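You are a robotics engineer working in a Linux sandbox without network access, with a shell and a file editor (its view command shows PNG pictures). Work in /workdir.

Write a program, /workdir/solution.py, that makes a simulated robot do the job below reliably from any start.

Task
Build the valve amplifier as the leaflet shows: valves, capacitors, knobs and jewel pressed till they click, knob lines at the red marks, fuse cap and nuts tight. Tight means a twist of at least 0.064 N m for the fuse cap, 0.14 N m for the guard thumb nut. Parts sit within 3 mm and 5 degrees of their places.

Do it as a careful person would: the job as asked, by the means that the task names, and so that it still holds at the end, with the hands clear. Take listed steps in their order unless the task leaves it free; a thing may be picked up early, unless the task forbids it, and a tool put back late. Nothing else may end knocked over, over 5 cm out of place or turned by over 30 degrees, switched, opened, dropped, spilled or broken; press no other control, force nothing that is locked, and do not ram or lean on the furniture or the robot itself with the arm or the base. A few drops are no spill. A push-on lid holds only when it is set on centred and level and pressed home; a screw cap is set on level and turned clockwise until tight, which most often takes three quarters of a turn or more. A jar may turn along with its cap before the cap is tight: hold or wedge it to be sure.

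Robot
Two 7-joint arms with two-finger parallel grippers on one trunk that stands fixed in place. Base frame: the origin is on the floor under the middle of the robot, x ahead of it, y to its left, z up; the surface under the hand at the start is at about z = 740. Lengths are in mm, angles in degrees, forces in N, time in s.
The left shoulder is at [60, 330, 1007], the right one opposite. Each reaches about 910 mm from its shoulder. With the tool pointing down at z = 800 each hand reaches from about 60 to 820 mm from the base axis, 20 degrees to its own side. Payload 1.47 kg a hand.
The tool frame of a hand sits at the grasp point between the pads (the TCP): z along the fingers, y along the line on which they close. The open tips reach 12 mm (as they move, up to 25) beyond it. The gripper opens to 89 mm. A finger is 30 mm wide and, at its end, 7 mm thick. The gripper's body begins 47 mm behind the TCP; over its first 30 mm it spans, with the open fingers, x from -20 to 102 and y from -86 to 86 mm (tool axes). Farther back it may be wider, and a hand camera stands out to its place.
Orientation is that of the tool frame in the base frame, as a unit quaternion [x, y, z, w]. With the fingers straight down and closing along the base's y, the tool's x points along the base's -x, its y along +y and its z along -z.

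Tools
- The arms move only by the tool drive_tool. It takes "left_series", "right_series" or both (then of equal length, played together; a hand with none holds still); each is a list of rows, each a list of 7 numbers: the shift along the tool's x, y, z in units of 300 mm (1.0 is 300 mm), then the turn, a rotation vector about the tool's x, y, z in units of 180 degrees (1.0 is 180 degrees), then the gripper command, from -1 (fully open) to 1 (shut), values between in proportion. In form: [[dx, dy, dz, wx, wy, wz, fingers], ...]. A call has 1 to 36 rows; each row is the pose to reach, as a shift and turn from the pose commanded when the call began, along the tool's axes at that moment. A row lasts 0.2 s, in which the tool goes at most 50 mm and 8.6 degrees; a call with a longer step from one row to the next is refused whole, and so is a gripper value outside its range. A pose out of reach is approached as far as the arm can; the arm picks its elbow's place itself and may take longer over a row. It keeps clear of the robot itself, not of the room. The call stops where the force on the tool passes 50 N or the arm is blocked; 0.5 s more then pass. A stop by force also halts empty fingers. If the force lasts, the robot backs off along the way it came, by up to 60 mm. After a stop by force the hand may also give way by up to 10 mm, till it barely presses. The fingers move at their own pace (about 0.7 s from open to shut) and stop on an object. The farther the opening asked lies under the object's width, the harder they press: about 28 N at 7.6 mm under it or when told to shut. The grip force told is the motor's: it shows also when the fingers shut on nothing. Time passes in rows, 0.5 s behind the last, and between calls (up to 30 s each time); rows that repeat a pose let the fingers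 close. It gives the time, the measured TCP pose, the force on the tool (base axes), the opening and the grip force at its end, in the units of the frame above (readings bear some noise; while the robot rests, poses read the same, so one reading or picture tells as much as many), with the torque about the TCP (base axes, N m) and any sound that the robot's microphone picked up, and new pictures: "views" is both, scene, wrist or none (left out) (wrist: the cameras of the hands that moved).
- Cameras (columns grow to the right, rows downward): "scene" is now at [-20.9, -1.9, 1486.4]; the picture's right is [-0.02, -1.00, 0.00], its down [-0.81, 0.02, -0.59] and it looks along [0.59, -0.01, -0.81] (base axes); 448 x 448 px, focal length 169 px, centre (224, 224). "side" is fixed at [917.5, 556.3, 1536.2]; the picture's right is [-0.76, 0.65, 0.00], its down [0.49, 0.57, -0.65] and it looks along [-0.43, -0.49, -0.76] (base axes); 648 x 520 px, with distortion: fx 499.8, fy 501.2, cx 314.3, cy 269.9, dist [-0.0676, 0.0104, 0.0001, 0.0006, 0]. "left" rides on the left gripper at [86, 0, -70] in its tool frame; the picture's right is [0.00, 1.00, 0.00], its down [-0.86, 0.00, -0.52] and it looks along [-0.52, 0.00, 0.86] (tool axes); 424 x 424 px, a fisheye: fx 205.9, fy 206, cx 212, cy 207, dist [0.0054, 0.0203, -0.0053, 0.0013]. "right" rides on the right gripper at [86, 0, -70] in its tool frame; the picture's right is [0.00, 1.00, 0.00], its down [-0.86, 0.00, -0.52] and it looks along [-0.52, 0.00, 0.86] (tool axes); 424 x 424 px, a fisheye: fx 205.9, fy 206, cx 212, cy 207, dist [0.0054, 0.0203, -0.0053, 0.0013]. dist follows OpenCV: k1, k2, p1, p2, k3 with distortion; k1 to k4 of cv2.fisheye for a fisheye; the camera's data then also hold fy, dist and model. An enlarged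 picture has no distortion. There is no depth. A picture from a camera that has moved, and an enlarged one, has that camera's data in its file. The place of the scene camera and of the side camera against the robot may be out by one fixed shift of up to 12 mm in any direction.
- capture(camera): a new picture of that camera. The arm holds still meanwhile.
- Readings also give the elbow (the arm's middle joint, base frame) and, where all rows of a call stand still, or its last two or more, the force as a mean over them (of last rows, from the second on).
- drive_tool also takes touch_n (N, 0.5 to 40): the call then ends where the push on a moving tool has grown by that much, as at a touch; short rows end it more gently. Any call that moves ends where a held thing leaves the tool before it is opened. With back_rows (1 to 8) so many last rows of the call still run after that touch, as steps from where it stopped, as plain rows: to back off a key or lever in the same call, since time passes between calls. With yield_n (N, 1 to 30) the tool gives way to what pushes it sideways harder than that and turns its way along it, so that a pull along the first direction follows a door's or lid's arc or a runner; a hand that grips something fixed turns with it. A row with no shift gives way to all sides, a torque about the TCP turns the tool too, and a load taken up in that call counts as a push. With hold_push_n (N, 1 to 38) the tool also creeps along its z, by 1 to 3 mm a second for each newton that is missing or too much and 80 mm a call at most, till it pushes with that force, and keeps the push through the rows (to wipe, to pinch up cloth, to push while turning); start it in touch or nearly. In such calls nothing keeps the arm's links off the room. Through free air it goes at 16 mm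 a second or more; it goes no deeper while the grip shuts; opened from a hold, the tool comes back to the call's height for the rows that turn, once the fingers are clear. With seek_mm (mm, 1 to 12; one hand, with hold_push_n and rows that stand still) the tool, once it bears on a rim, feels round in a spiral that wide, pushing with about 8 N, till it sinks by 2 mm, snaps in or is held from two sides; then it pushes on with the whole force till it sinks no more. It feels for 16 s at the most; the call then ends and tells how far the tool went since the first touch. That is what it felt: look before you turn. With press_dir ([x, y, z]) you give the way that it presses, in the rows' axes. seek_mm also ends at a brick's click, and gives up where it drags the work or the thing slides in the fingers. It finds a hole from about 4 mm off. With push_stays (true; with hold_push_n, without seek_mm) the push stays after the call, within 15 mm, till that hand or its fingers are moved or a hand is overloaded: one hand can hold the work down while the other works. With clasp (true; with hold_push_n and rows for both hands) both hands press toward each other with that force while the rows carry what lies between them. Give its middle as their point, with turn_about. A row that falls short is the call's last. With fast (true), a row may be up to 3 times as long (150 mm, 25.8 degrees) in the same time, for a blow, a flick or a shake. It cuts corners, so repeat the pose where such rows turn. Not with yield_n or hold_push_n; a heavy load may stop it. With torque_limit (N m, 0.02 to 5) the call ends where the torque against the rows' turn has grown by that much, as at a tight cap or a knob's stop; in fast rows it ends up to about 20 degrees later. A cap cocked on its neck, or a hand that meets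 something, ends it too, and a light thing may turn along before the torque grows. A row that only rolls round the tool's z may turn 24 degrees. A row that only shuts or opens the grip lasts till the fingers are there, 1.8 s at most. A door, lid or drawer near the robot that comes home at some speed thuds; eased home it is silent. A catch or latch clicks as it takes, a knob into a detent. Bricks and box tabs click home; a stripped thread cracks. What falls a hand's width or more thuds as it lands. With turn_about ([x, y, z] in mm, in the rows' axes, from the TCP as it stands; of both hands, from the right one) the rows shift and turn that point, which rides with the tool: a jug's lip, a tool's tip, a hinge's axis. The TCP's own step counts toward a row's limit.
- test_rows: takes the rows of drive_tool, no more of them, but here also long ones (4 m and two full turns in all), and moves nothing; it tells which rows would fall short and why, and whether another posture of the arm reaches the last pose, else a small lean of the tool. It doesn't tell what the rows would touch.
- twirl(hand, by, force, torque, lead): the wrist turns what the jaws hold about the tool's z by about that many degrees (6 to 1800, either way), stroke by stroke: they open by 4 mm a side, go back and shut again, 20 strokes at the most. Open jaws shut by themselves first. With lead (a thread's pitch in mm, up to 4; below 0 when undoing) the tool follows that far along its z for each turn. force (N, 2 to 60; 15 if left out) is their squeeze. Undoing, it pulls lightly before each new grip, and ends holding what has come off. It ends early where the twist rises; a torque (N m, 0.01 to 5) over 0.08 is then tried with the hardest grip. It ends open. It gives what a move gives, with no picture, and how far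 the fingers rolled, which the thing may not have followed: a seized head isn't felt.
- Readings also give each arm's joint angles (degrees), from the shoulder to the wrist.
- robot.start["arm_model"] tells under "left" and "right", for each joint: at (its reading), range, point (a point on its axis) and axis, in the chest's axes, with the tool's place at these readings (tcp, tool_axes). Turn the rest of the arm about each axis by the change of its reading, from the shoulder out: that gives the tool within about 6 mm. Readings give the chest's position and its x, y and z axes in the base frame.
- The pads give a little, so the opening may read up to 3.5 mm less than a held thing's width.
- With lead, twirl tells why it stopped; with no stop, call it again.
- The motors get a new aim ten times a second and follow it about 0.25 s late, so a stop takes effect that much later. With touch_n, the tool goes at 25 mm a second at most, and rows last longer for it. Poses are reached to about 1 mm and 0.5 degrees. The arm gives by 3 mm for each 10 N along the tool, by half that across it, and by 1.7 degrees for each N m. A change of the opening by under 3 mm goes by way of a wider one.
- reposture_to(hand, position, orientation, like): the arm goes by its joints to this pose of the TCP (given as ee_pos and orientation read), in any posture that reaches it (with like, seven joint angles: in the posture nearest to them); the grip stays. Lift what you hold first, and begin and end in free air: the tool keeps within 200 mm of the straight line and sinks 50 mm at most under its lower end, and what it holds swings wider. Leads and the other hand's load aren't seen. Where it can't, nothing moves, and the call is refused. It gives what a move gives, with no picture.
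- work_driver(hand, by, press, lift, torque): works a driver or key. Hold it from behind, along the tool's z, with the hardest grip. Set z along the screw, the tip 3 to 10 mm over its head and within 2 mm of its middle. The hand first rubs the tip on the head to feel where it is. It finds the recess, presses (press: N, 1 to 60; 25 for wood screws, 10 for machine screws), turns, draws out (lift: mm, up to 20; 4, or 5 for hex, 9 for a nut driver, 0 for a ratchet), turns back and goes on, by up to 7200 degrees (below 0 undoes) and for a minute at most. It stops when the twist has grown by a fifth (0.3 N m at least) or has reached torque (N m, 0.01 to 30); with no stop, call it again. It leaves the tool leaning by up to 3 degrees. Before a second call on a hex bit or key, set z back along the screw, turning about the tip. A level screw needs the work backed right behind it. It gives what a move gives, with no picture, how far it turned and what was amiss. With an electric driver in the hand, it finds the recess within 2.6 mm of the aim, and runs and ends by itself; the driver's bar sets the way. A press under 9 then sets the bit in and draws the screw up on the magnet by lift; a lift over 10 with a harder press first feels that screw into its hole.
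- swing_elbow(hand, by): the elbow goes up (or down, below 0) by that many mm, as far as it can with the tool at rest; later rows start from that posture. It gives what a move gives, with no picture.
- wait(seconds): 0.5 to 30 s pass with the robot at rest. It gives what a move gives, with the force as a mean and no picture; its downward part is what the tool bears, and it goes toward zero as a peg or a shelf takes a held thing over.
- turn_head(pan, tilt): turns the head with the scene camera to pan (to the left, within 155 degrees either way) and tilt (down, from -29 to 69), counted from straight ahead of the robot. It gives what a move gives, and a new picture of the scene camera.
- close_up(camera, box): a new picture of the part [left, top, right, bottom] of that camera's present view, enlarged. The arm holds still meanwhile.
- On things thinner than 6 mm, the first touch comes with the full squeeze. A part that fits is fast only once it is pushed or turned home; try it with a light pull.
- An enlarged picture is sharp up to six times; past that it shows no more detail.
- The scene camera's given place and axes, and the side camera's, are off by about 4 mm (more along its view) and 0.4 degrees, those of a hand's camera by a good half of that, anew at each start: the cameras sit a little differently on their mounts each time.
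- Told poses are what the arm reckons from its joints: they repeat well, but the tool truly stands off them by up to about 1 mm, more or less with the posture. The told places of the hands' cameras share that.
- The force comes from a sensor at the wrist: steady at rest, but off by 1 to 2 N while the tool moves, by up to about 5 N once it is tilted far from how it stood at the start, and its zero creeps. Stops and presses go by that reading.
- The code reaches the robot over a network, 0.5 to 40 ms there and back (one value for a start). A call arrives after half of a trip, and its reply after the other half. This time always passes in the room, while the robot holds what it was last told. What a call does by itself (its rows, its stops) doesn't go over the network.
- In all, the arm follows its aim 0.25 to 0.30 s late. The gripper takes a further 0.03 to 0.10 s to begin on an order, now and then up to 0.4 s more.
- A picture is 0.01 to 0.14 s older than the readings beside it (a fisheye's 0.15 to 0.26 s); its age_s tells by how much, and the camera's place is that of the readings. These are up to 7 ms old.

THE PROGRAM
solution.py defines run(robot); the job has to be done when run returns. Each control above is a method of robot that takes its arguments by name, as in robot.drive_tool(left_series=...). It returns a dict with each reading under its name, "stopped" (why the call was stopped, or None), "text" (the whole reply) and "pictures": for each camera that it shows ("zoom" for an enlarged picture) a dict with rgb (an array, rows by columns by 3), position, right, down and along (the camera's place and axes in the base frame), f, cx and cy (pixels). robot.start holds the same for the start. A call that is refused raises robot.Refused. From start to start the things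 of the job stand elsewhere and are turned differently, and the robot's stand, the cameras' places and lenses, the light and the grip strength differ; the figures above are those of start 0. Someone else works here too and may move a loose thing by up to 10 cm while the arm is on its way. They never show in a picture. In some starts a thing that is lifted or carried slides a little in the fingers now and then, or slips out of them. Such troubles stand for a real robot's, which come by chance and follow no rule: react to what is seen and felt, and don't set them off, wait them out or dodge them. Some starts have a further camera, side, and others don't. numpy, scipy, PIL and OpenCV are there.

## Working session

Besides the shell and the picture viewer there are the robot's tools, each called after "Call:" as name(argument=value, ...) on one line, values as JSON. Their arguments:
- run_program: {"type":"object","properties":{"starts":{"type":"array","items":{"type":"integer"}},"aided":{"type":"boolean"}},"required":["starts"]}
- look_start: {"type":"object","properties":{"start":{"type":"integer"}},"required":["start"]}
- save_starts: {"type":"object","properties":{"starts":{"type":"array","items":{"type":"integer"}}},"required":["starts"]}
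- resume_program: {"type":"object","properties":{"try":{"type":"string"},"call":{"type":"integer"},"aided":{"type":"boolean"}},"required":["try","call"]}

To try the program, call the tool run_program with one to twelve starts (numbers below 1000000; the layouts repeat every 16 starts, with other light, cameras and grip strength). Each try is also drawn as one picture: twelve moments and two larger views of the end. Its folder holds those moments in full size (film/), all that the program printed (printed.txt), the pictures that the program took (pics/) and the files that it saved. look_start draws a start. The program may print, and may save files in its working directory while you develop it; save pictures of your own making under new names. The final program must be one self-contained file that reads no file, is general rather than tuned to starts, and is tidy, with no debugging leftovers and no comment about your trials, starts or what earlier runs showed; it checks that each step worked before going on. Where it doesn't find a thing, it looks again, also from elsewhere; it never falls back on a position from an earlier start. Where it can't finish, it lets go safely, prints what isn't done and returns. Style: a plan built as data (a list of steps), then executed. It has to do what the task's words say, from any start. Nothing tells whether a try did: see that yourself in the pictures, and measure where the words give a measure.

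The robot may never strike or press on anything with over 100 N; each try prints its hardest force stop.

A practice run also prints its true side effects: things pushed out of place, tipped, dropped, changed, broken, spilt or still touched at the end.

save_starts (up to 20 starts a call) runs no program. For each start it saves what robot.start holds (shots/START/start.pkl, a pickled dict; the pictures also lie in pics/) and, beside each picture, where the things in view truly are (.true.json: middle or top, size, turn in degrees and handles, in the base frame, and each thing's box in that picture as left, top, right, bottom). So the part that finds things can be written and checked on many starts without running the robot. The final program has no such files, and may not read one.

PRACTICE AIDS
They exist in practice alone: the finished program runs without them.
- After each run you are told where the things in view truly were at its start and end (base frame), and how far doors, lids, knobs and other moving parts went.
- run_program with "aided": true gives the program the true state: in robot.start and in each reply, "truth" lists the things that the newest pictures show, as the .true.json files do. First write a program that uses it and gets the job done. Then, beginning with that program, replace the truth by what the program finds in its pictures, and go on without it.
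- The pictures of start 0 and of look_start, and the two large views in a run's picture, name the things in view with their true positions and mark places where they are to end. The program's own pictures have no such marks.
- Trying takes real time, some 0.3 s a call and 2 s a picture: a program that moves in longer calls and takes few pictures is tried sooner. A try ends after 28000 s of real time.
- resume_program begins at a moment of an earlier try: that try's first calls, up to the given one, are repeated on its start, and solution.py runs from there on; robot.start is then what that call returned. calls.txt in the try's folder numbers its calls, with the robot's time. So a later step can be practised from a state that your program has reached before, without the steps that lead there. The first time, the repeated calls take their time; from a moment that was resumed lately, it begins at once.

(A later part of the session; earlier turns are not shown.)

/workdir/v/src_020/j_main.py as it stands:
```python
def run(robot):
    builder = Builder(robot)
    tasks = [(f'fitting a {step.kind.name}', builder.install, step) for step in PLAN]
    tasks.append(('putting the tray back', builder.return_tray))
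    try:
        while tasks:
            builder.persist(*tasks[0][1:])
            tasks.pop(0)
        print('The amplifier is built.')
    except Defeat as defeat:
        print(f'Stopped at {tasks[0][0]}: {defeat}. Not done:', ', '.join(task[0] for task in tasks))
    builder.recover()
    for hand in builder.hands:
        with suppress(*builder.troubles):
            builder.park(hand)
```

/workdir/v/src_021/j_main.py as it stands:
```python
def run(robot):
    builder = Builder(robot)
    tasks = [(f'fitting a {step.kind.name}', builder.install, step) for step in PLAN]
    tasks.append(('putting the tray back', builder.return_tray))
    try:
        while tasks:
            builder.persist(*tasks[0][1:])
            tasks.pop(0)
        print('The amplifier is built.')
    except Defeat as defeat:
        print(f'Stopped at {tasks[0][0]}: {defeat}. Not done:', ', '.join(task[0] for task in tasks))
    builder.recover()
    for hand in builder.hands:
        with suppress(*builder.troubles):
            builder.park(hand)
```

```bash
cd /workdir && cat src/i_work.py src/j_main.py
```

```text
# ---------------------------------------------------------------- the work

SURVEY = [(410, 500, 12), (410, 300, 12), (410, 100, 12), (595, 100, 12), (595, 300, 12), (595, 500, 12),
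          (760, 500, 23), (760, 300, 23), (760, 100, 23)]
WIDE = (12, 9, 9, 6, 6, 4, 3, 2, 1.5, 1)
CLOSE = (6, 4, 3, 2, 1.5, 1)


class Builder:
    """Finds the things on the table and fits the parts."""

    def __init__(self, robot):
        readings = dict(robot.start)
        self.hands = [Hand(robot, readings, side) for side in ('right', 'left')]
        self.troubles = Trouble, robot.Refused
        self.bench = self.tray_home = None

    # ---- looking

    def park(self, hand):
        goal = downward((300, hand.sign * 560, 1080), hand.sign * 40)
        if span(hand.pose[:3, 3], goal[:3, 3]) > 30:
            hand.travel(goal)

    def use(self, hand):
        """Clears the other arm out of this one's way."""
        for other in self.hands:
            if other is not hand:
                self.park(other)

    def survey(self):
        """Pictures of the whole table from above."""
        views = []
        for hand, (x, y, lean) in product(self.hands, SURVEY):
            self.use(hand)
            hand.opening = 0
            hand.travel(camera_at((x, hand.sign * y, 1140), 0, lean))
            middle = np.array([x + 400 * np.tan(np.radians(lean - 12)), hand.sign * y, TABLE])
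            views += [hand.picture(middle + (0, side, 0), 150) for side in (-110, 110)]
        return views

    def view_from(self, hand, target, side, height=1030.0, slant=22.0):
        """Brings the camera to look down on a target, from behind it or that far round to the side."""
        yaw = bearing(target - hand.shoulder) + side
        eye = target + (height - target[2]) * (UP + np.tan(np.radians(slant)) * heading(yaw))
        self.use(hand)
        hand.travel(camera_at(eye, yaw, 0))

    def calibrate(self, chassis, views):
        """Looks at the chassis from several sides, which tells where it is and how the cameras sit on the hands."""
        views = list(views)
        for hand, side in product(self.hands[::-1], (-150, -75, 0, 75)):
            hand.camera = CAMERA_MOUNT.copy()
            self.view_from(hand, apply(chassis, DECK * UP), side * hand.sign)
            views += [hand.picture(apply(chassis, (x, -5, DECK)), 85) for x in (-60, 60)]
        chassis = fit(CHASSIS, chassis, views, (9, 9, 0, 0, 0, 3), WIDE, hands=self.hands)
        log('calibrated', chassis[:3, 3], yaw_of(chassis), [support(CHASSIS, chassis, [v for v in views if v.hand is h]) for h in self.hands], [((inverse(CAMERA_MOUNT) @ h.camera)[:3, 3], turn_of(inverse(CAMERA_MOUNT) @ h.camera)) for h in self.hands])
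        if support(CHASSIS, chassis, views) < 0.6:
            raise Trouble('the chassis is not found')
        return chassis

    def take_stock(self):
        """Finds out where everything is."""
        views = self.survey()
        if self.bench:
            self.locate_chassis(views)
        else:
            self.bench = Bench(self.calibrate(search_flat(CHASSIS, views, 0)[0], views))
        self.bench.update(views)

    def refit_chassis(self, views, spread, windows):
        """Corrects the chassis' pose by pictures. Tells whether they bear it out."""
        bench = self.bench
        for view, part in product(views, bench.parts):
            if part is view.hand.load:
                view.hide(apply(view.tool @ view.hand.grip, part.kind.shape.surface()))
            elif part.seated:
                view.hide(part.points())
        pose = fit(CHASSIS, bench.chassis, views, (spread, spread, 0, 0, 0, spread / 5), windows)
        found = support(CHASSIS, pose, views) > 0.5
        log('chassis', (pose - bench.chassis)[:3, 3], round(wrap(yaw_of(pose) - yaw_of(bench.chassis)), 2), 'support', round(support(CHASSIS, pose, views), 2))
        if found:
            bench.move_chassis(pose)
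        return found

    def locate_chassis(self, views):
        """Finds the chassis in these pictures, where it was or elsewhere."""
        before = self.bench.chassis
        for pose in [before, *search_flat(CHASSIS, views, 0)]:
            self.bench.move_chassis(pose)
            if self.refit_chassis([view.copy() for view in views], 9, WIDE):
                return
        self.bench.move_chassis(before)
        self.bench.stale = True
        raise Trouble('the chassis is not found')

    def find_chassis(self):
        """Looks for the chassis round the place where it was, with an empty hand."""
        views, middle = [], apply(self.bench.chassis, DECK * UP)
        hand = min(self.hands, key=lambda hand: (bool(hand.load), span(hand.pose[:3, 3], middle)))
        for side in (-60, 60):
            self.view_from(hand, middle, side, height=1130, slant=5)
            views.append(hand.picture(middle, 210))
        self.locate_chassis(views)

    def sight_chassis(self, hand, seat):
        """Checks where the chassis is before the load goes to its seat; the plate is held aside to see past it."""
        views = []
        for aside in (-110, 110) if hand.load.kind is PLATE else (0,):
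            hand.travel(seat @ shift(y=aside) @ inverse(hand.grip))
            views.append(hand.picture(seat[:3, 3], 130))
        if not self.refit_chassis(views, 4, CLOSE):
            self.find_chassis()
            self.use(hand)

    # ---- drawing things into reach

    def drag(self, hand, tool, width, way):
        """Takes hold of something that stands on the table and slides it. Tells how far it went."""
        log('drag', hand.side, tool[:3, 3], width, way)
        self.use(hand)
        hand.opening = min(width + 2 * PLAY, OPEN)
        hand.travel(tool)
        try:
            self.close_in(hand, tool, width, 45)
        except Trouble:
            self.bench.stale = True
            raise
        start = hand.pose
        hand.nudge(way, step=6, rest=2)
        gone = (hand.pose - start)[:3, 3] * (1, 1, 0)
        self.let_go(hand, min(width + 2 * PLAY, OPEN), 45)
        return gone

    def draw_chassis(self):
        """Slides the chassis to where the hands can do their work."""
        bench = self.bench
        way = chassis_way(bench, self.hands, 25 if any(part.seated for part in bench.parts) else 10)
        if way.any():
            hand, tool, width = plan_chassis_drag(bench, self.hands, way)
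            bench.move_chassis(shift(*self.drag(hand, tool, width, way)) @ bench.chassis)
            self.find_chassis()

    def slide_tray(self, way):
        self.drag(*plan_tray_drag(self.bench, self.hands, way), way)
        self.bench.stale = True

    def draw_tray(self):
        """Slides the plate's tray to where a hand reaches the plate. Tells whether there was need to."""
        way = tray_way(self.bench, self.hands)
        if way.any():
            if self.tray_home is None:
                self.tray_home = self.bench.trays[0][:3, 3]
            self.slide_tray(way)
        return way.any()

    def return_tray(self):
        """Slides the plate's tray toward where it stood. Tells whether it is back there."""
        way = np.zeros(3) if self.tray_home is None else self.tray_home - self.bench.trays[0][:3, 3]
        if np.linalg.norm(way) < 20:
            return True
        self.slide_tray(way)
        return False

    # ---- taking parts and setting them down

    def close_in(self, hand, tool, width, depth):
        """Goes in along the fingers and shuts them on something of this width."""
        hand.go(tool @ shift(z=-depth))
        try:
            hand.go(tool, step=5, rest=1, touch_n=8)
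            hand.set_opening(0)
            if not max(width - 4.5, width / 2) < hand.width < width + 2.5:
                raise Trouble(f'the fingers shut to {hand.width} mm instead of {width} mm')
        except Trouble:
            self.let_go(hand, width + PLAY, depth)
            raise

    def let_go(self, hand, opening, depth):
        hand.load = None
        hand.set_opening(opening)
        hand.move(hand.pose @ shift(z=-depth), step=15)

    def choose(self, step):
        """The part to move next, with the step if it is that step's part and not just in the way."""
        bench = self.bench
        parts = sorted(bench.loose(step.kind), key=lambda part: (len(bench.missed(part)), part.middle[0]))
        for part in parts:
            if plan_transfer(bench, self.hands, part, step):
                return part, step
        for part in parts:
            if blocker := blocker_of(bench, self.hands, part):
                return blocker, None
        if not parts:
            bench.misses, bench.stale = [], True
            raise Trouble(f'no {step.kind.name} is found')
        self.give_up(parts[0], np.eye(4), 'is out of reach')

    def give_up(self, part, tool, reason):
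        """Notes that this tool pose failed to take a part, and has the part looked for anew."""
        self.bench.misses.append((part, tool))
        self.bench.lose(part)
        raise Trouble(f'the {part.kind.name} {reason}')

    def approach(self, part, step):
        """Plans how to move a part, and brings the hand over it."""
        transfer = plan_transfer(self.bench, self.hands, part, step)
        if not transfer:
            self.give_up(part, np.eye(4), 'is out of reach')
        self.use(transfer.hand)
        transfer.hand.opening = transfer.width + PLAY
        transfer.hand.travel(part.pose @ inverse(transfer.grip))
        return transfer

    def inspect(self, part, hand):
        """Pictures of a loose part from as many sides as it takes to tell its pose. Also tells whether they do."""
        kind, views, sides = part.kind, [], [hand.roll(hand.pose)]
        marked = kind.mark and part.upright
        for look in range(4):
            if look:
                sides.append(max((-135, -70, 0, 70, 135), key=lambda side: abs(wrap(np.subtract(sides, side))).min()))
                self.view_from(hand, part.middle, sides[-1])
            views.append(hand.picture(part.middle, max(kind.shape.size) / 2 + 20))
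            before = part.pose  # dev
            seen = part.refit(views, CLOSE, 0.3) > 0.3
            log('confirm', kind.name, (part.pose - before)[:3, 3], 'support', round(support(kind.shape, part.pose, views), 2), part.pose[:3, 3])
            if look and not seen:
                self.give_up(part, np.eye(4), 'is not where it was seen')
            if seen and (look or part.upright and not marked) and (not marked or part.find_mark(views)):
                return views, True
        return views, False

    def pick(self, part, step):
        """Takes a part and lifts it a little. One whose mark does not show is taken to be set down in the open."""
        views, known = self.inspect(part, self.approach(part, step).hand)
        transfer = self.approach(part, step if known else None)
        hand, shape, tool = transfer.hand, part.kind.shape, part.pose @ inverse(transfer.grip)
        log('transfer', part.kind.name, hand.side, transfer.to_seat, round(transfer.cost, 1), 'lean', round(180 - tilt_of(tool)), round(180 - tilt_of(transfer.grip)), transfer.goal[:3, 3])
        depth = max(-apply(inverse(tool), part.points())[:, 2].min() + tip_reach(transfer.width) + 12, 20)
        hand.go(tool @ shift(z=-depth), rest=2)
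        views.append(hand.picture(part.middle, max(shape.size) / 2 + 15))
        before = part.pose  # dev
        part.refit(views, CLOSE, 0.3)
        if part.kind.mark and part.upright:
            part.find_mark(views)
        log('confirm last', part.kind.name, (part.pose - before)[:3, 3], round(wrap(yaw_of(part.pose) - yaw_of(before)), 1), 'support', round(support(shape, part.pose, views[-1:]), 2))
        if support(shape, part.pose, views[-1:]) < 0.2:
            self.give_up(part, tool, 'is not where it was seen')
        try:
            self.close_in(hand, part.pose @ inverse(transfer.grip), transfer.width, depth)
        except Trouble as trouble:
            self.give_up(part, tool, f'is not in the grip: {trouble}')
        hand.load, hand.grip = part, inverse(hand.pose) @ part.pose
        hand.grip = shift(y=-apply(inverse(hand.pose), part.middle)[1]) @ hand.grip
        hand.go(shift(z=25) @ hand.pose, step=8)
        return transfer

    def put_down(self, hand, goal):
        """Lowers the load onto a free spot till it or the fingers touch, and lets go."""
        part = hand.load
        hand.travel(goal @ inverse(hand.grip))
        self.lower(hand, shift(z=25) @ goal, 3)
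        hand.nudge(-34 * UP, step=1, touch_n=3)
        part.pose = shift(z=goal[2, 3] - hand.held[2, 3]) @ hand.held
        self.let_go(hand, hand.width + 2 * PLAY, 55)

    # ---- fitting parts

    def lower(self, hand, goal, step):
        """Lowers the load to this pose. Backs off if it touches sooner, as it does when it has slid in the fingers."""
        if hand.move(goal @ inverse(hand.grip), step, rest=2, touch_n=3) and not hand.clicked:
            hand.nudge(2 * step * UP + 2 * UP, rest=2)

    def follow_slide(self, hand, view):
        """Corrects the grip if the picture shows clearly that the load has slid in the fingers."""
        def shown(grip):
            return support(hand.load.kind.shape, view.tool @ grip, [view])

        best = max((shift(x, 0, z) @ hand.grip for x, z in product(range(-9, 10), range(-4, 13))), key=shown)
        if shown(best) > max(shown(hand.grip) + 0.15, 0.45):
            log('slid', (best - hand.grip)[:3, 3], shown(best), shown(hand.grip))
            hand.grip = best

    def align(self, hand, goal):
        """Brings the load as exactly over this pose as the arm can."""
        hand.go(shift(z=(hand.held - goal)[2, 3]) @ goal @ inverse(hand.grip), rest=2)
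        for _ in range(3):
            error = (goal - hand.held)[:3, 3] * (1, 1, 0)
            if abs(error).max() < 0.55:
                break
            hand.nudge(error * (abs(error) >= 0.55), rest=2)
        log('aligned', (hand.held - goal)[:3, 3], turn_of(hand.held @ inverse(goal)))

    def sink(self, hand, level, limit, rest_force):
        """Lowers the load's foot to this height, giving way sideways. Ends early at a click or at this push."""
        for count in range(60):
            force, way = hand.force - rest_force, hand.held[2, 3] - level
            log('   sink', round(hand.held[2, 3] - TABLE, 1), force)
            if way < 0.3 or force[2] > limit or hand.clicked:
                break
            aside = np.clip(0.3 * force * (abs(force) > 0.7), -0.8, 0.8) * (1, 1, 0)
            if abs(force[:2]).max() > 2 + 0.2 * force[2] and count % 3 < 2:
                hand.nudge(aside, rest=1)
            elif way > 12 and np.linalg.norm(force) < 1.5:
                hand.nudge(aside - min(way - 6, 30) * UP, step=1.5, rest=1, touch_n=4)
            else:
                hand.nudge(aside - 1.5 * UP, rest=1)

    def enter(self, hand, mouth, limit, rest_force):
        """Lowers the load into its seat's mouth. If it bears on the rim, lifts it and tries a little to the side."""
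        spots, wish = [np.array(spot) for spot in product(range(-2, 3), range(-2, 3), [0])], np.zeros(3)
        for _ in range(13):
            spots.sort(key=lambda spot: span(spot, wish) + 0.6 * np.linalg.norm(spot))
            self.align(hand, shift(*spots.pop(0)) @ mouth)
            self.sink(hand, mouth[2, 3] - 4, 2, rest_force)
            touch = hand.held[2, 3]
            self.sink(hand, mouth[2, 3] - 4, limit, rest_force)
            if hand.clicked or hand.held[2, 3] < max(mouth[2, 3] - 3.5, touch - 2):
                return
            wish = (hand.held - mouth)[:3, 3] + np.clip((hand.force - rest_force) / 1.5, -1, 1)
            log('feel', (hand.held - mouth)[:3, 3], hand.force - rest_force)
            hand.nudge((4 + 0.7 * limit) * UP, rest=1)
        raise Trouble(f'the {hand.load.kind.name} does not go into its seat')

    def seat(self, transfer, step):
        """Brings the part over its seat, takes aim, and puts it home."""
        hand, part, bench = transfer.hand, transfer.hand.load, self.bench
        home, level = inverse(bench.chassis) @ transfer.goal, transfer.goal[2, 3]
        bite = part.kind.shape.size[2] - part.kind.tips

        def goal(lift):
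            return shift(z=lift) @ bench.chassis @ home

        self.sight_chassis(hand, goal(step.entry))
        hand.travel(goal(step.entry + HOVER) @ inverse(hand.grip))
        hand.sounds.clear()
        self.lower(hand, goal(step.entry + HOVER), 3)
        rest_force = hand.force
        view = hand.picture(goal(step.entry)[:3, 3], 70)
        if step.kind is PLATE:
            self.follow_slide(hand, view)
        self.refit_chassis([view], 1, CLOSE[3:])
        log_load(self, hand)
        self.lower(hand, goal(step.entry + 2.5), 1)
        if not hand.clicked:
            self.enter(hand, goal(step.entry), min(step.push, 9), rest_force)
        self.sink(hand, level - 4, step.push, rest_force)
        if step.rock:
            hand.drive([turn(z=step.rock * way) for way in (0.5, 1, 1, 1, 0, -1, -1, -1, -1, 0, 1, 1, 1, 1, 0.5, 0, 0)])
            self.sink(hand, level - 4, step.push + 4, rest_force)
        log('entered', (hand.held - goal(0))[:3, 3])
        if step.twist:
            self.screw(hand, step.twist, transfer.width, level)
        elif not hand.clicked if step.click else hand.held[2, 3] > level + 0.6 * bite:
            raise Trouble(f'the {step.kind.name} does not go home')
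        log('seated', (hand.held - goal(0))[:3, 3], turn_of(hand.held @ inverse(goal(0))), hand.sounds)
        part.pose = goal(0)
        self.let_go(hand, transfer.width + PLAY, max(bite + 10, 25))
        if step.click and not hand.clicked:
            raise Trouble(f'the {step.kind.name} came off again')
        part.seated = True
        log_after(self, hand, part, step)

    def screw(self, hand, twist, width, level):
        """Turns the load clockwise, stroke by stroke, down toward this height till it takes this twist."""
        name, points = hand.load.kind.name, self.bench.obstacles(hand.load)
        hold = shift(*(hand.held - hand.pose)[:2, 3], level - hand.held[2, 3]) @ hand.pose

        def room(way, most):
            fits = [strain(hand, hold @ turn(z=way * angle), width, points, 0) < 15 for angle in range(10, most, 10)]
            return 10 * (fits + [False]).index(False)

        def takes(torque, step, **options):
            """Takes a new grip and makes one stroke. Tells whether the twist rose to this torque."""
            hand.set_opening(width + PLAY)
            for lift in (2, 0):
                hand.move(hold @ turn(z=-back) @ shift(z=-lift), rest=1)
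            hand.set_opening(0)
            stopped = hand.spin(min(back + ahead, 33 * step), step, rest=2, torque_limit=torque, **options)
            log('twist', round(torque, 3), round(turn_of(inverse(hold) @ hand.pose)[2] + back), hand.read('gripper_force'), stopped)
            return 'torque' in (stopped or '')

        ahead, snug = room(1, 100), 0.5 * twist + 0.025
        back = room(-1, 180 - ahead)
        log('room', back, ahead)
        hand.spin(ahead, 6, rest=2, torque_limit=snug, hold_push_n=3)
        for _ in range(3600 // max(back + ahead, 60)):
            if takes(snug, 6, hold_push_n=3) and takes(twist + 0.02, 3):
                takes(1.25 * twist + 0.03, 3)
                return
        if hand.nudge(12 * UP, step=1, touch_n=6):
            self.let_go(hand, width + PLAY, 30)
            raise Defeat(f'the {name} is on its thread but does not get tight')
        raise Trouble(f'the {name} does not take its thread')

    def install(self, step):
        """Brings a step's part nearer to being fitted. Tells whether it is fitted now."""
        self.draw_chassis()
        if step.kind is PLATE and self.draw_tray():
            return False
        transfer = self.pick(*self.choose(step))
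        if transfer.to_seat:
            self.seat(transfer, step)
        else:
            self.put_down(transfer.hand, transfer.goal)
        return transfer.to_seat

    # ---- getting over troubles

    def free_hand(self, hand, hurried):
        """Gets a hand clear and sets its load down: on a free spot or where it came from, if hurried just there."""
        if hand.dropped:
            self.bench.lose(hand.load)
            hand.load = None
        if hand.load and hurried:
            self.bench.lose(hand.load)
            hand.load = None
            hand.nudge((TABLE - hand.pose[2, 3]) * UP, step=8, touch_n=4)
            self.let_go(hand, hand.width + 2 * PLAY, 55)
        elif hand.load:
            self.use(hand)
            rest = plan_rest(self.bench, hand.load, [(0, hand, hand.grip, hand.width)])
            self.put_down(hand, rest.goal if rest and hand.load.kind is not PLATE else hand.load.pose)
        hand.rise()

    def recover(self):
        for hand, hurried in product(self.hands, (False, False, True, True)):
            with suppress(*self.troubles):
                self.free_hand(hand, hurried)

    def persist(self, work, *arguments):
        """Repeats a piece of work till it tells that it is done, looking anew whenever things have moved."""
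        for _ in range(14):
            try:
                log('STEP', [a.kind.name for a in arguments], self.hands[0].readings['clock'])
                if not self.bench or self.bench.stale:
                    self.take_stock()
                if work(*arguments):
                    return
            except self.troubles as trouble:
                print(f'starting over: {trouble}')
                log('TROUBLE', trouble)
                self.recover()
        raise Defeat('it did not work after many tries')


def run(robot):
    builder = Builder(robot)
    assembly = [(f'fit a {step.kind.name}', builder.install, step) for step in PLAN]
    tidying = [('put the tray back', builder.return_tray)]
    for tasks in assembly, tidying:
        try:
            while tasks:
                builder.persist(*tasks[0][1:])
                tasks.pop(0)
        except Defeat as defeat:
            print(f'Giving up: {defeat}. Not done:', ', '.join(task[0] for task in tasks))
            builder.recover()
    for hand in builder.hands:
        with suppress(*builder.troubles):
            builder.park(hand)
    if not assembly:
        print('The amplifier is built.')
```

```bash
cd /workdir && cat src/a_geometry.py src/b_hand.py src/c_view.py
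```

```text
"""Builds the valve amplifier of the leaflet, part by part.

Lengths are in mm, angles in degrees, forces in N. Poses are 4 x 4 matrices in the base frame.
A part's own frame has its origin in the middle of its foot and z along its axis.
"""
import copy
import re
from contextlib import suppress
from dataclasses import dataclass
from functools import cache
from itertools import product

import cv2
import numpy as np
from scipy.linalg import block_diag
from scipy.spatial.transform import Rotation

TABLE = 740.0
UP = np.array([0.0, 0.0, 1.0])


class Trouble(Exception):
    """A step did not work, and may be tried anew."""


class Defeat(Exception):
    """The job cannot be finished."""


# ---------------------------------------------------------------- geometry

def wrap(angle):
    return (angle + 180.0) % 360.0 - 180.0


def unit(v):
    v = np.asarray(v, float)
    return v / np.maximum(np.linalg.norm(v, axis=-1, keepdims=True), 1e-9)


def span(a, b):
    """The distance between points as seen from above."""
    return np.linalg.norm(np.subtract(a, b)[..., :2], axis=-1)


def bearing(v):
    return np.degrees(np.arctan2(v[1], v[0]))


def heading(angle):
    a = np.radians(angle)
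    return np.stack([np.cos(a), np.sin(a), np.zeros_like(a, float)], -1)


def shift(x=0.0, y=0.0, z=0.0):
    pose = np.eye(4)
    pose[:3, 3] = x, y, z
    return pose


def turn(x=0.0, y=0.0, z=0.0):
    """The turn by this rotation vector."""
    pose = np.eye(4)
    pose[:3, :3] = cv2.Rodrigues(np.radians([x, y, z]))[0]
    return pose


def turn_of(pose):
    return Rotation.from_matrix(pose[:3, :3]).as_rotvec(degrees=True)


def inverse(pose):
    return np.linalg.inv(pose)


def angle_between(a, b):
    return np.linalg.norm(turn_of(inverse(a) @ b))


def apply(pose, points):
    return np.asarray(points, float) @ pose[:3, :3].T + pose[:3, 3]


def standing(x, y, z, yaw=0.0):
    return shift(x, y, z) @ turn(z=yaw)


def yaw_of(pose):
    """The bearing of a pose's x axis, also when it leans about its y axis."""
    y = pose[:3, 1]
    return bearing(np.cross(y, UP if pose[2, 2] > 0 else -UP))


def tilt_of(pose):
    return np.degrees(np.arccos(np.clip(pose[2, 2], -1, 1)))


def corners(box):
    return np.array(list(product(box[0:2], box[2:4], box[4:6])), float)


def downward(place, yaw, lean=0.0):
    """A tool pose with the camera toward yaw and the fingers leant that way from straight down."""
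    return shift(*place) @ turn(z=yaw) @ turn(x=180) @ turn(y=lean)


# ---------------------------------------------------------------- hands

OPEN = 89.0
CLEAR = TABLE + 200
CAMERA_MOUNT = shift(86, 0, -70) @ turn(y=-31.15) @ turn(z=90)
FISHEYE_F, FISHEYE_CENTRE, FISHEYE_K = 205.9, (212.0, 207.0), (0.0054, 0.0203, -0.0053, 0.0013)


def tip_reach(width):
    """How far the finger tips stand beyond the TCP at this opening."""
    return np.sqrt(55.0 ** 2 - (width / 2 - 9) ** 2) - 29.9


def gripper_boxes(width):
    """Fingers, knuckles, body and camera as boxes (x0, x1, y0, y1, z0, z1) in the tool frame."""
    tip, inner = tip_reach(width), width / 2
    finger = [(16, inner, inner + 7, tip - 10, tip), (16, inner, inner + 14, tip - 46, tip - 10),
              (14, inner, inner + 25, tip - 56, tip - 46), (10, inner, inner + 40, tip - 66, tip - 56),
              (8, inner, min(inner + 51, 86), tip - 95, tip - 66)]
    boxes = [(-x, x, *sorted((s * y0, s * y1)), z0, z1) for x, y0, y1, z0, z1 in finger for s in (-1, 1)]
    return boxes + [(-23, 23, -52, 52, -80, -47), (-37, 37, -52, 52, -153, -80), (-60, -30, -22, 22, -120, -84),
                    (74, 110, -13, 13, -100, -66), (37, 80, -6, 6, -130, -90), (-45, 45, -45, 45, -200, -153)]


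@cache
def gripper_corners(width):
    return np.concatenate([corners(box) for box in gripper_boxes(width)])


def camera_at(eye, yaw, lean):
    """The tool pose that puts the camera here."""
    pose = downward((0, 0, 0), yaw, lean)
    return shift(*(eye - apply(pose, CAMERA_MOUNT[:3, 3]))) @ pose


class Hand:
    """One arm with its gripper and camera. load is the part it holds, and grip that part's pose in the tool frame."""

    def __init__(self, robot, readings, side):
        self.robot, self.readings, self.side = robot, readings, side
        self.sign = 1 if side == 'left' else -1
        self.shoulder = np.array(robot.start['arm_model'][side]['point'][0]) + robot.start['chest position']
        self.camera = CAMERA_MOUNT.copy()
        self.opening = OPEN
        self.load = self.grip = None
        self.sounds = []

    def read(self, name):
        return np.array(self.readings[f'{self.side}_{name}'], float)

    @property
    def pose(self):
        pose = shift(*self.read('ee_pos'))
        pose[:3, :3] = Rotation.from_quat(self.read('orientation')).as_matrix()
        return pose

    @property
    def width(self):
        return float(self.read('grip_width'))

    @property
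    def force(self):
        return self.read('contact_force')

    @property
    def clicked(self):
        """Whether a part has clicked home, and not come off again, since the sounds were cleared."""
        heard = [word for line in self.sounds for word in re.findall('snap|pop', line)]
        return heard[-1:] == ['snap']

    @property
    def dropped(self):
        return bool(self.load) and self.width < 0.5 * self.load.kind.shape.size[1]

    @property
    def held(self):
        """The pose of the load."""
        return self.pose @ self.grip

    def call(self, control, **arguments):
        reply = getattr(self.robot, control)(**arguments)
        self.readings.update(reply)
        self.sounds += [line for line in reply['text'].splitlines() if line.startswith('heard')]
        log_call(self, control, arguments, reply)
        if self.dropped:
            raise Trouble(f'the {self.load.kind.name} slipped out of the fingers')
        return reply

    def wrist(self, pose):
        """Where the wrist's centre lies at this tool pose."""
        axis = pose[:3, 2]
        flange = pose[:3, 3] - 247 * axis
        out = flange - self.shoulder
        return flange - 76 * unit(out - axis * (out @ axis))

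    def spare_reach(self, pose):
        return 648.5 - np.linalg.norm(self.wrist(pose) - self.shoulder)

    def roll(self, pose):
        """About what the last joint reads at this tool pose, counted counterclockwise from above."""
        axis = pose[:3, 2]
        out = pose[:3, 3] - 247 * axis - self.wrist(pose)
        return np.degrees(np.arctan2(-np.cross(out, pose[:3, 0]) @ axis, out @ pose[:3, 0]))

    def drive(self, steps, **options):
        """Plays poses given in the tool's frame. Tells why it stopped, if it did."""
        fingers = float(1 - 2 * np.clip(self.opening, 0, OPEN) / OPEN)
        rows = [[*(step[:3, 3] / 300).tolist(), *(turn_of(step) / 180).tolist(), fingers] for step in steps]
        return self.call('drive_tool', **{self.side + '_series': rows}, **options)['stopped']

    def move(self, goal, step=40.0, rest=0, **options):
        """Goes along a straight line. Tells why it stopped, if it did."""
        way = inverse(self.pose) @ goal
        count = int(max(np.linalg.norm(way[:3, 3]) / step, np.linalg.norm(turn_of(way)) / 7.5)) + 1
        count = min(count, 36 - rest)
        steps = [shift(*way[:3, 3] * k / count) @ turn(*turn_of(way) * k / count) for k in range(1, count + 1)]
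        return self.drive(steps + [way] * rest, **options)

    def go(self, goal, step=40.0, rest=0, **options):
        """Goes along a straight line through free air."""
        if self.move(goal, step, rest, **options) and np.linalg.norm((goal - self.pose)[:3, 3]) > 3:
            raise Trouble(f'the {self.side} hand was stopped on its way')

    def nudge(self, way, step=10.0, rest=0, **options):
        """Shifts the tool's aim by this much in the base frame, also while the tool bears on something."""
        return self.move(shift(*way) @ self.pose, step, rest, **options)

    def spin(self, angle, step, rest=0, **options):
        """Rolls the tool clockwise round its axis, by less than half a turn. Tells why it stopped, if it did."""
        count = int(abs(angle) / step) + 1
        return self.drive([turn(z=angle * min(k / count, 1)) for k in range(1, count + rest + 1)], **options)

    def set_opening(self, opening):
        self.opening = opening
        self.drive([np.eye(4)] * 2)

    def drawn_in(self, pose):
        """This pose, shifted toward the shoulder till the arm reaches it."""
        inward = heading(bearing(self.shoulder - pose[:3, 3]))
        poses = (shift(*inward * k) @ pose for k in range(0, 400, 3))
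        return next((near for near in poses if self.spare_reach(near) > 8), pose)

    def headroom(self, pose):
        """How far this pose is to be lifted for the gripper and its load to pass over all that is on the table."""
        lowest = apply(pose, gripper_corners(20))[:, 2].min()
        if self.load:
            lowest = min(lowest, apply(pose @ self.grip, self.load.kind.shape.surface())[:, 2].min())
        return max(CLEAR - lowest, 0)

    def above(self, pose):
        return self.drawn_in(shift(z=self.headroom(pose)) @ pose)

    def rise(self):
        """Goes straight up, or as nearly so as the arm's reach allows."""
        pose = self.pose
        if (lift := self.headroom(pose)) > 8:
            heights = np.linspace(0, lift, int(lift / 25) + 2)[1:]
            self.drive([inverse(pose) @ self.drawn_in(shift(z=z) @ pose) for z in heights])

    def reposture(self, goal):
        """Goes to a pose by the joints, with the elbow up. Tells whether the arm found a way there."""
        swing = -self.sign * bearing(self.wrist(goal) - self.shoulder)
        try:
            self.call('reposture_to', hand=self.side, position=goal[:3, 3].tolist(),
                      orientation=Rotation.from_matrix(goal[:3, :3]).as_quat().tolist(),
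                      like=[float(swing), 0, 0, 100, 0, 90, float(self.sign * self.roll(goal))])
        except self.robot.Refused:
            log('REFUSED', goal[:3, 3])
            return False
        return True

    def travel(self, goal):
        """Goes to the place above a pose, by way of the height where nothing is in the way."""
        goal = self.above(goal)
        self.rise()
        way = inverse(self.pose) @ goal
        far = np.linalg.norm(way[:3, 3]) > 120 or np.linalg.norm(turn_of(way)) > 35
        if (far or abs(self.roll(goal) - self.roll(self.pose)) > 90) and not self.reposture(goal):
            self.go(self.above(downward(self.pose[:3, 3], yaw_of(self.pose))))
            self.reposture(self.above(downward(goal[:3, 3], yaw_of(goal))))
        self.go(goal, rest=1)

    def picture(self, middle, radius):
        """An enlarged picture of the ball of this radius round a point."""
        pose = self.pose
        ray = apply(inverse(pose @ self.camera), middle)
        off_axis = np.arccos(ray[2] / np.linalg.norm(ray))
        bent = off_axis * (1 + sum(k * off_axis ** (2 * n + 2) for n, k in enumerate(FISHEYE_K)))
        half = np.clip(FISHEYE_F * np.arctan(radius / np.linalg.norm(ray)), 35, 150)
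        centre = np.clip(FISHEYE_CENTRE + FISHEYE_F * bent * unit(ray[:2]), half, 424 - half)
        reply = self.robot.close_up(camera=self.side, box=[round(v) for v in (*(centre - half), *(centre + half))])
        log_picture(self, reply, pose)
        return View(self, reply['pictures']['zoom'], pose, self.width)


# ---------------------------------------------------------------- pictures

BRIGHT, DARK = (0.33, 0.34, 0.33), (-0.5, -0.35, -0.15)
BLUE, YELLOW, RED = (-0.7, 0.0, 0.7), (0.6, 0.4, -1.0), (1.0, -0.7, -0.3)


def sample(image, pixels):
    if not pixels.size:
        return np.zeros(pixels.shape[:-1] + image.shape[2:])
    flat = pixels.reshape(-1, pixels.shape[-2], 2).astype(np.float32)
    found = cv2.remap(image, flat, None, cv2.INTER_LINEAR, borderMode=cv2.BORDER_REPLICATE)
    return found.reshape(pixels.shape[:-1] + image.shape[2:])


class View:
    """An enlarged picture of a hand's camera. Colours are logarithms, so that shade only adds a constant."""

    def __init__(self, hand, picture, tool, width):
        axes = np.array([picture['right'], picture['down'], picture['along']]).T
        self.hand, self.tool = hand, tool.copy()
        self.tool[:3, :3] = Rotation.from_matrix(axes @ CAMERA_MOUNT[:3, :3].T).as_matrix()
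        self.f, self.centre = picture['f'], np.array([picture['cx'], picture['cy']]) - 0.5
        self.colours = cv2.GaussianBlur(np.log(picture['rgb'].astype(np.float32) + 10), (0, 0), 0.8)
        self.clear = np.pad(np.ones(np.subtract(self.colours.shape[:2], 4), np.float32), 2)
        self.tones = {}
        for box in gripper_boxes(width)[:6]:
            self.hide(apply(self.tool, corners(box)))

    @property
    def camera(self):
        return self.tool @ self.hand.camera

    def copy(self):
        """The same picture, in which things can be hidden without hiding them in this one."""
        twin = copy.copy(self)
        twin.clear = self.clear.copy()
        return twin

    def project(self, points):
        camera = self.camera
        rays = (points - camera[:3, 3]) @ camera[:3, :3]
        return self.centre + self.f * rays[..., :2] / np.maximum(rays[..., 2:], 1.0)

    def hide(self, points):
        """Leaves out the part of the picture that a convex thing covers."""
        pixels = np.clip(self.project(points), -5000, 5000).astype(np.int32)
        cv2.fillConvexPoly(self.clear, cv2.convexHull(pixels), 0.0)

    def shows(self, pixels):
        return sample(self.clear, pixels) > 0.99

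    def toned(self, tone):
        if tone not in self.tones:
            self.tones[tone] = self.colours @ np.float32(tone)
        return self.tones[tone]


def slopes(image, blur, shade=0.0):
    """The direction in which the image falls off, of nearly unit length at clear edges, less this share of shade."""
    smooth = cv2.GaussianBlur(image, (0, 0), blur) - shade * cv2.GaussianBlur(image, (0, 0), 2 * blur)
    fall = -np.dstack([cv2.Sobel(smooth, -1, 1, 0), cv2.Sobel(smooth, -1, 0, 1)]) / 8
    return fall / np.sqrt((fall ** 2).sum(2, keepdims=True) + (0.03 / blur) ** 2)
```

```bash
cd /workdir && cat src/d_shapes.py src/f_search.py
```

```text
# ---------------------------------------------------------------- shapes

def edge(points, along, outward, sign, shown=UP, hidden=0.0):
    """Rows of: point, direction, outward, a face that must be in sight, one that must not, and a sign.

    The sign is 1 where the shape's tone is stronger inside the edge, -1 where it is weaker, 0 if unknown.
    """
    return np.stack(np.broadcast_arrays(points, along, outward, shown, hidden, float(sign)), 1)


def ring(x, y, z, radius, sign, count=20, arc=(0, 360)):
    outward = heading(np.linspace(*arc, count, endpoint=False))
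    return edge((x, y, z) + radius * outward, np.cross(UP, outward), outward, sign)


def stroke(start, end, outward, sign, count=10, **faces):
    points = np.linspace(start, end, count + 2)[1:-1]
    return edge(points, unit(np.subtract(end, start)), unit(outward), sign, **faces)


def polygon(points, z, sign, count):
    """The sides of a level polygon whose corners run counterclockwise."""
    points = np.array([(*point, z) for point in points], float)
    return np.concatenate([stroke(a, b, np.cross(b - a, UP), sign, count)
                           for a, b in zip(points, np.roll(points, -1, 0))])


def rectangle(x, y, z, half_x, half_y, sign, count):
    return polygon([(x - half_x, y - half_y), (x + half_x, y - half_y), (x + half_x, y + half_y),
                    (x - half_x, y + half_y)], z, sign, count)


def block(size, count):
    """The outline of a box that stands on the origin."""
    half, found = np.array(size) / 2, []
    for shown, hidden in product(np.concatenate([np.eye(3), -np.eye(3)]), repeat=2):
        along = np.cross(shown, hidden)
        if along.any():
            middle = (shown + hidden + UP) * half
            found.append(stroke(middle - along * half, middle + along * half, shown + hidden, 1,
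                                int(count * abs(along @ half) / half.max()), shown=shown, hidden=hidden))
    return np.concatenate(found)


def box_points(size, step=6):
    """Points on the faces of a box that stands on the origin."""
    half = np.array(size) / 2
    points = np.array(list(product(*(np.linspace(-h, h, int(2 * h / step) + 2) for h in half))))
    return points[(abs(points) == half).any(1)] + half * UP


def cylinder_points(radius, height):
    around = radius * heading(np.arange(0, 360, 20))
    return np.concatenate([around + z * UP for z in np.linspace(0, height, int(height / 6) + 2)] + [[height * UP]])


@dataclass(eq=False)
class Flat:
    """A shape with fixed edges."""
    tone: tuple
    size: tuple
    lines: np.ndarray

    def edges(self, eye):
        return self.lines

    def surface(self):
        return box_points(self.size)


@dataclass(eq=False)
class Round:
    """Cylinders (radius, from, to) on top of each other, topped by rings (radius, sign) or a dome of some radius."""
    tone: tuple
    sections: tuple
    rings: tuple = ()
    dome: float = 0.0
    sign: int = 1

    @property
    def size(self):
        return 2 * self.sections[0][0], 2 * self.sections[0][0], self.sections[-1][2] + self.dome

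    def surface(self):
        return cylinder_points(self.size[0] / 2, self.size[2])

    def edges(self, eye):
        (foot, low, _), (head, _, top) = self.sections[0], self.sections[-1]
        around = heading(np.arange(0, 360, 12))
        along = np.cross(UP, around)
        found = [ring(0, 0, top, radius, sign) for radius, sign in self.rings]
        for radius, start, end in self.sections:
            grazing = np.degrees(np.arccos(radius / max(np.hypot(*eye[:2]), radius)))
            for outward in heading(bearing(eye) + np.array([-grazing, grazing])) if grazing > 30 else ():
                found.append(stroke(radius * outward + start * UP, radius * outward + end * UP, outward, self.sign,
                                    int((end - start) / 6) + 3, shown=unit(eye - end * UP)))
            if end < top:
                found.append(edge(radius * around + end * UP, along, UP, self.sign, around - 0.3 * unit(eye)))
        for radius, z, face in ((foot, low, -UP), (head, top, UP))[:1 if self.dome else 2]:
            for shown, hidden in ((face, around), (around, face)):
                found.append(edge(radius * around + z * UP, along, around + face, self.sign, shown, hidden))
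        if self.dome:
            sight, sine = unit(eye - top * UP), self.dome / np.linalg.norm(eye - top * UP)
            across = unit(np.cross(sight, UP + 1e-3))
            normals = sine * sight + np.sqrt(1 - sine ** 2) * around @ [across, np.cross(sight, across), sight]
            normals = normals[normals[:, 2] > 0]
            along = unit(np.cross(sight, normals))
            found.append(edge(top * UP + self.dome * normals, along, normals, self.sign, sight))
        return np.concatenate(found)


def edges_seen(shape, pose, view):
    """Points of a shape's edges that face the camera, the way across each as seen from there, and their signs."""
    eye = apply(inverse(pose), view.camera[:3, 3])
    points, along, outward, shown, hidden, signs = shape.edges(eye).transpose(1, 0, 2)
    sight = eye - points
    across = unit(np.cross(sight, along))
    across *= np.sign((across * outward).sum(1, keepdims=True))
    keep = ((shown * sight).sum(1) > 0) & ((hidden * sight).sum(1) <= 0)
    return apply(pose, points[keep]), across[keep] @ pose[:3, :3].T, signs[keep, 0]


def match_edges(shape, pose, view, window):
    """For each edge point in the picture: where it is, the way across, how far off the edge is, and how clear."""
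    points, across, signs = edges_seen(shape, pose, view)
    keep = view.shows(view.project(points))
    points, across, signs = points[keep], across[keep], signs[keep]
    if not len(points):
        return points, across, signs, signs, signs
    pixel = np.linalg.norm(points - view.camera[:3, 3], axis=1) / view.f
    step = np.maximum(window / 12, pixel / 4)
    stops = np.arange(-16, 17)
    profile = sample(view.toned(shape.tone), view.project(points[:, None] + (step[:, None] * stops)[..., None]
                                                          * across[:, None]))
    drop = profile[:, :-4] - profile[:, 4:]
    drop = np.where(signs[:, None] == 0, abs(drop), drop * signs[:, None])
    rows, peak = np.arange(len(drop)), 1 + (drop * (1 - 0.5 * (stops[2:-2] / 14) ** 2))[:, 1:-1].argmax(1)
    before, at, after = (drop[rows, peak + k] for k in (-1, 0, 1))
    fine = np.clip((before - after) / np.minimum(2 * (before - 2 * at + after), -1e-6), -1, 1)
    clear = np.clip(at / np.minimum(4 * step / pixel, 3) / 0.03 - 0.2, 0, 1) * (abs(peak - 14) < 13)
    return points, across, (peak - 14 + fine) * step, clear, pixel


def fit(shape, pose, views, spread, windows, frame=np.eye(4), hands=()):
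    """Moves a pose till the shape's edges lie on those in the pictures.

    spread tells how far it may shift and turn along the frame's axes. The cameras of these hands are corrected too.
    """
    pivot = apply(pose, UP * shape.size[2] / 2)
    jitter = 6 + 6 * len(hands)
    spread = np.array([*spread, *(3, 3, 3, 0.3, 0.3, 0.3) * len(hands), *(0.3,) * 3 * len(views)]) + 1e-4
    axes = block_diag(frame[:3, :3], frame[:3, :3], np.eye(len(spread) - 6))
    stiffness = axes / spread ** 2 @ axes.T
    state, first, mounts = np.zeros(len(spread)), pose, [hand.camera for hand in hands]
    for window in windows:
        rows, offsets, weights = [np.zeros((0, len(state)))], [[]], [[]]
        for n, view in enumerate(views):
            own = slice(jitter + 3 * n, jitter + 3 * n + 3)
            points, across, offset, clear, pixel = match_edges(shape, shift(*state[own]) @ pose, view, window)
            row = np.zeros((len(points), len(state)))
            row[:, :3] = row[:, own] = across
            row[:, 3:6] = np.radians(np.cross(points - pivot - state[:3], across))
            if view.hand in hands:
                camera, k = view.camera, 6 + 6 * hands.index(view.hand)
                row[:, k:k + 3] = -across @ camera[:3, :3]
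                row[:, k + 3:k + 6] = -np.radians(np.cross(points - camera[:3, 3], across)) @ camera[:3, :3]
            rows.append(row)
            offsets.append(offset)
            weights.append(clear / np.maximum(window / 2, pixel) ** 2)
        rows, offsets, weights = map(np.concatenate, (rows, offsets, weights))
        change = np.zeros(len(state))
        for _ in range(5):
            trust = weights / (1 + 6 * weights * (offsets - rows @ change) ** 2)
            change = np.linalg.solve(rows.T @ (rows * trust[:, None]) + stiffness,
                                     rows.T @ (trust * offsets) - stiffness @ state)
        state += change
        pose = shift(*(pivot + state[:3])) @ turn(*state[3:6]) @ shift(*-pivot) @ first
        for k, (hand, mount) in enumerate(zip(hands, mounts), 1):
            hand.camera = mount @ shift(*state[6 * k:6 * k + 3]) @ turn(*state[6 * k + 3:6 * k + 6])
    return pose


def support(shape, pose, views):
    """The share of a shape's edges that the pictures bear out."""
    found = [match_edges(shape, pose, view, 2.0)[2:] for view in views]
    offset, clear, pixel = (np.concatenate(column) for column in zip(*found))
    return float((clear * np.exp(-(offset / (0.6 + 0.5 * pixel)) ** 2)).sum() / (len(clear) + 10))


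# ---------------------------------------------------------------- searching the pictures

CELL = 3.0
GRID = np.dstack(np.broadcast_arrays(np.arange(180, 1100, CELL)[:, None], np.arange(-720, 720, CELL), TABLE))


def cell_of(point):
    cells = np.clip(np.rint((point - GRID[0, 0])[..., :2] / CELL), 0, np.subtract(GRID.shape[:2], 1)).astype(int)
    return cells[..., 0], cells[..., 1]


def lying(shape, middle, direction):
    """The pose of a round part on its side, the top toward this bearing."""
    return standing(*middle, direction) @ turn(y=90) @ shift(z=-shape.size[2] / 2)


def from_above(view, image, height):
    """An image of this view laid on a level plane over the table, and where it shows that plane."""
    pixels = view.project(GRID + height * UP)
    return sample(image, pixels), view.shows(pixels)


def search_flat(shape, views, floor, count=3):
    """The likeliest poses of a shape with a flat top, by its edges on that top."""
    height, field, seen = shape.size[2], 0.0, 1.0
    for view in views:
        image, shown = from_above(view, cv2.GaussianBlur(view.toned(shape.tone), (0, 0), 1.5), floor + height)
        field, seen = field + slopes(image, 0.8) * shown[..., None], seen + shown
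    field = np.float32(field / seen[..., None])
    points, _, outward, shown, _, signs = shape.lines.transpose(1, 0, 2)
    keep = (shown[:, 2] > 0) & (abs(points[:, 2] - height) < 12)
    half, found = int(np.hypot(*shape.size[:2]) / 2 / CELL) + 2, []
    for yaw in range(0, 360, 3):
        kernel = np.zeros((2 * half + 1, 2 * half + 1, 2), np.float32)
        cells = np.rint(apply(turn(z=yaw), points[keep])[:, :2] / CELL).astype(int) + half
        np.add.at(kernel, tuple(cells.T), apply(turn(z=yaw), outward * signs)[keep, 1::-1])
        scores = cv2.matchTemplate(field, kernel, cv2.TM_CCORR)
        best = np.unravel_index(scores.argmax(), scores.shape)
        found.append((scores[best], standing(*GRID[half:, half:][best][:2], TABLE + floor, yaw)))
    poses = []
    for _, pose in sorted(found, key=lambda entry: -entry[0]):
        if all(np.linalg.norm(pose[:3, 3] - other[:3, 3]) > 15 or pose[:3, 0] @ other[:3, 0] < 0.9 for other in poses):
            poses.append(pose)
    return poses[:count]


def disc(radius):
    across = 2 * round(radius / CELL) + 1
    return cv2.getStructuringElement(cv2.MORPH_ELLIPSE, (across, across))


def beyond(pose, size, points):
    """How far points lie outside the footprint of a box."""
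    return (abs(apply(inverse(pose), points)[..., :2]) - np.array(size[:2]) / 2).max(-1)


def within(pose, size, margin=0.0, points=GRID):
    return beyond(pose, size, points) < margin


def bare_table(views):
    """Where some view shows the wood, which has the warmer half of the colours."""
    bare = np.zeros(GRID.shape[:2], bool)
    for hand in {view.hand for view in views}:
        laid = [from_above(view, view.colours, 0.0) for view in views if view.hand is hand]
        colours = np.concatenate([image[shown] for image, shown in laid])
        warmth = colours[:, 0] - colours[:, 2]
        wood = np.median(colours[warmth >= np.median(warmth)], 0)
        for image, shown in laid:
            red, green, blue = np.moveaxis(image - wood, 2, 0)
            bare |= shown & (abs(red - blue) < 0.15) & (abs(red - green) < 0.07) & (abs(green + 0.1) < 0.6)
    return bare


def standing_out(tone, views, height, radius):
    """By how much this tone changes round each place at this height, in the view where it changes least."""
    least = np.full(GRID.shape[:2], np.inf)
    for view in views:
        across = 2 * round(radius * view.f / (view.camera[2, 3] - TABLE - height)) + 1
        contrast = cv2.morphologyEx(view.toned(tone), cv2.MORPH_GRADIENT, np.ones((across, across)))
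        contrast, shown = from_above(view, contrast, height)
        least[shown] = np.minimum(least, contrast)[shown]
    return np.where(np.isfinite(least), least, 0.0)


def agreement(shape, pose, shifts, views, fields):
    """How well the pictures' edges agree with the shape's, for each of these shifts of the pose."""
    total, count = np.zeros(len(shifts)), 25.0
    for view in views:
        points, across, signs = edges_seen(shape, pose, view)
        points, across, signs = points[signs != 0], across[signs != 0], signs[signs != 0]
        ways = unit(view.project(points + across) - view.project(points)) * signs[:, None]
        pixels = view.project(shifts[:, None] + points)
        shown = view.shows(pixels)
        total += ((sample(fields[view], pixels) * ways).sum(2) * shown).sum(1)
        count = count + shown.sum(1)
    return total / count


def search_round(shape, views, floors, allowed, count, on_side=False):
    """The likeliest poses of a round part, upright or on its side."""
    radius, height = shape.size[0] / 2, shape.size[2]
    fields = {view: slopes(view.toned(shape.tone), 1.5 * view.f / (view.camera[2, 3] - TABLE), 0.9) for view in views}
    attitudes = [lying(shape, radius * UP, direction) for direction in range(0, 360, 15)] if on_side else [shift()]
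    probe = radius if on_side else height - shape.dome
    cells = allowed & (standing_out(shape.tone, views, probe + TRAY_FLOOR / 2, radius + 3) > 0.2)
    places = GRID[cells] + floors[cells][:, None] * UP
    _, patches = np.unique(places[:, :2] // 45, axis=0, return_inverse=True)
    found = []
    for patch in np.unique(patches):
        group = places[patches == patch]
        middle = group.mean(0)
        near = [view for view in views if view.shows(view.project(group + probe * UP)).any()]
        for attitude in attitudes:
            scores = agreement(shape, shift(*middle) @ attitude, group - middle, near, fields)
            found += [(scores[k], shift(*group[k]) @ attitude) for k in np.argsort(-scores)[:1 if on_side else 20]]
    best = []
    for score, pose in sorted(found, key=lambda entry: -entry[0]):
        if score < 0.07 or len(best) == count:
            break
        if all(abs(apply(pose - other, [0 * UP, height * UP])).max() > 7 for other in best):
            best.append(pose)
    return best
```

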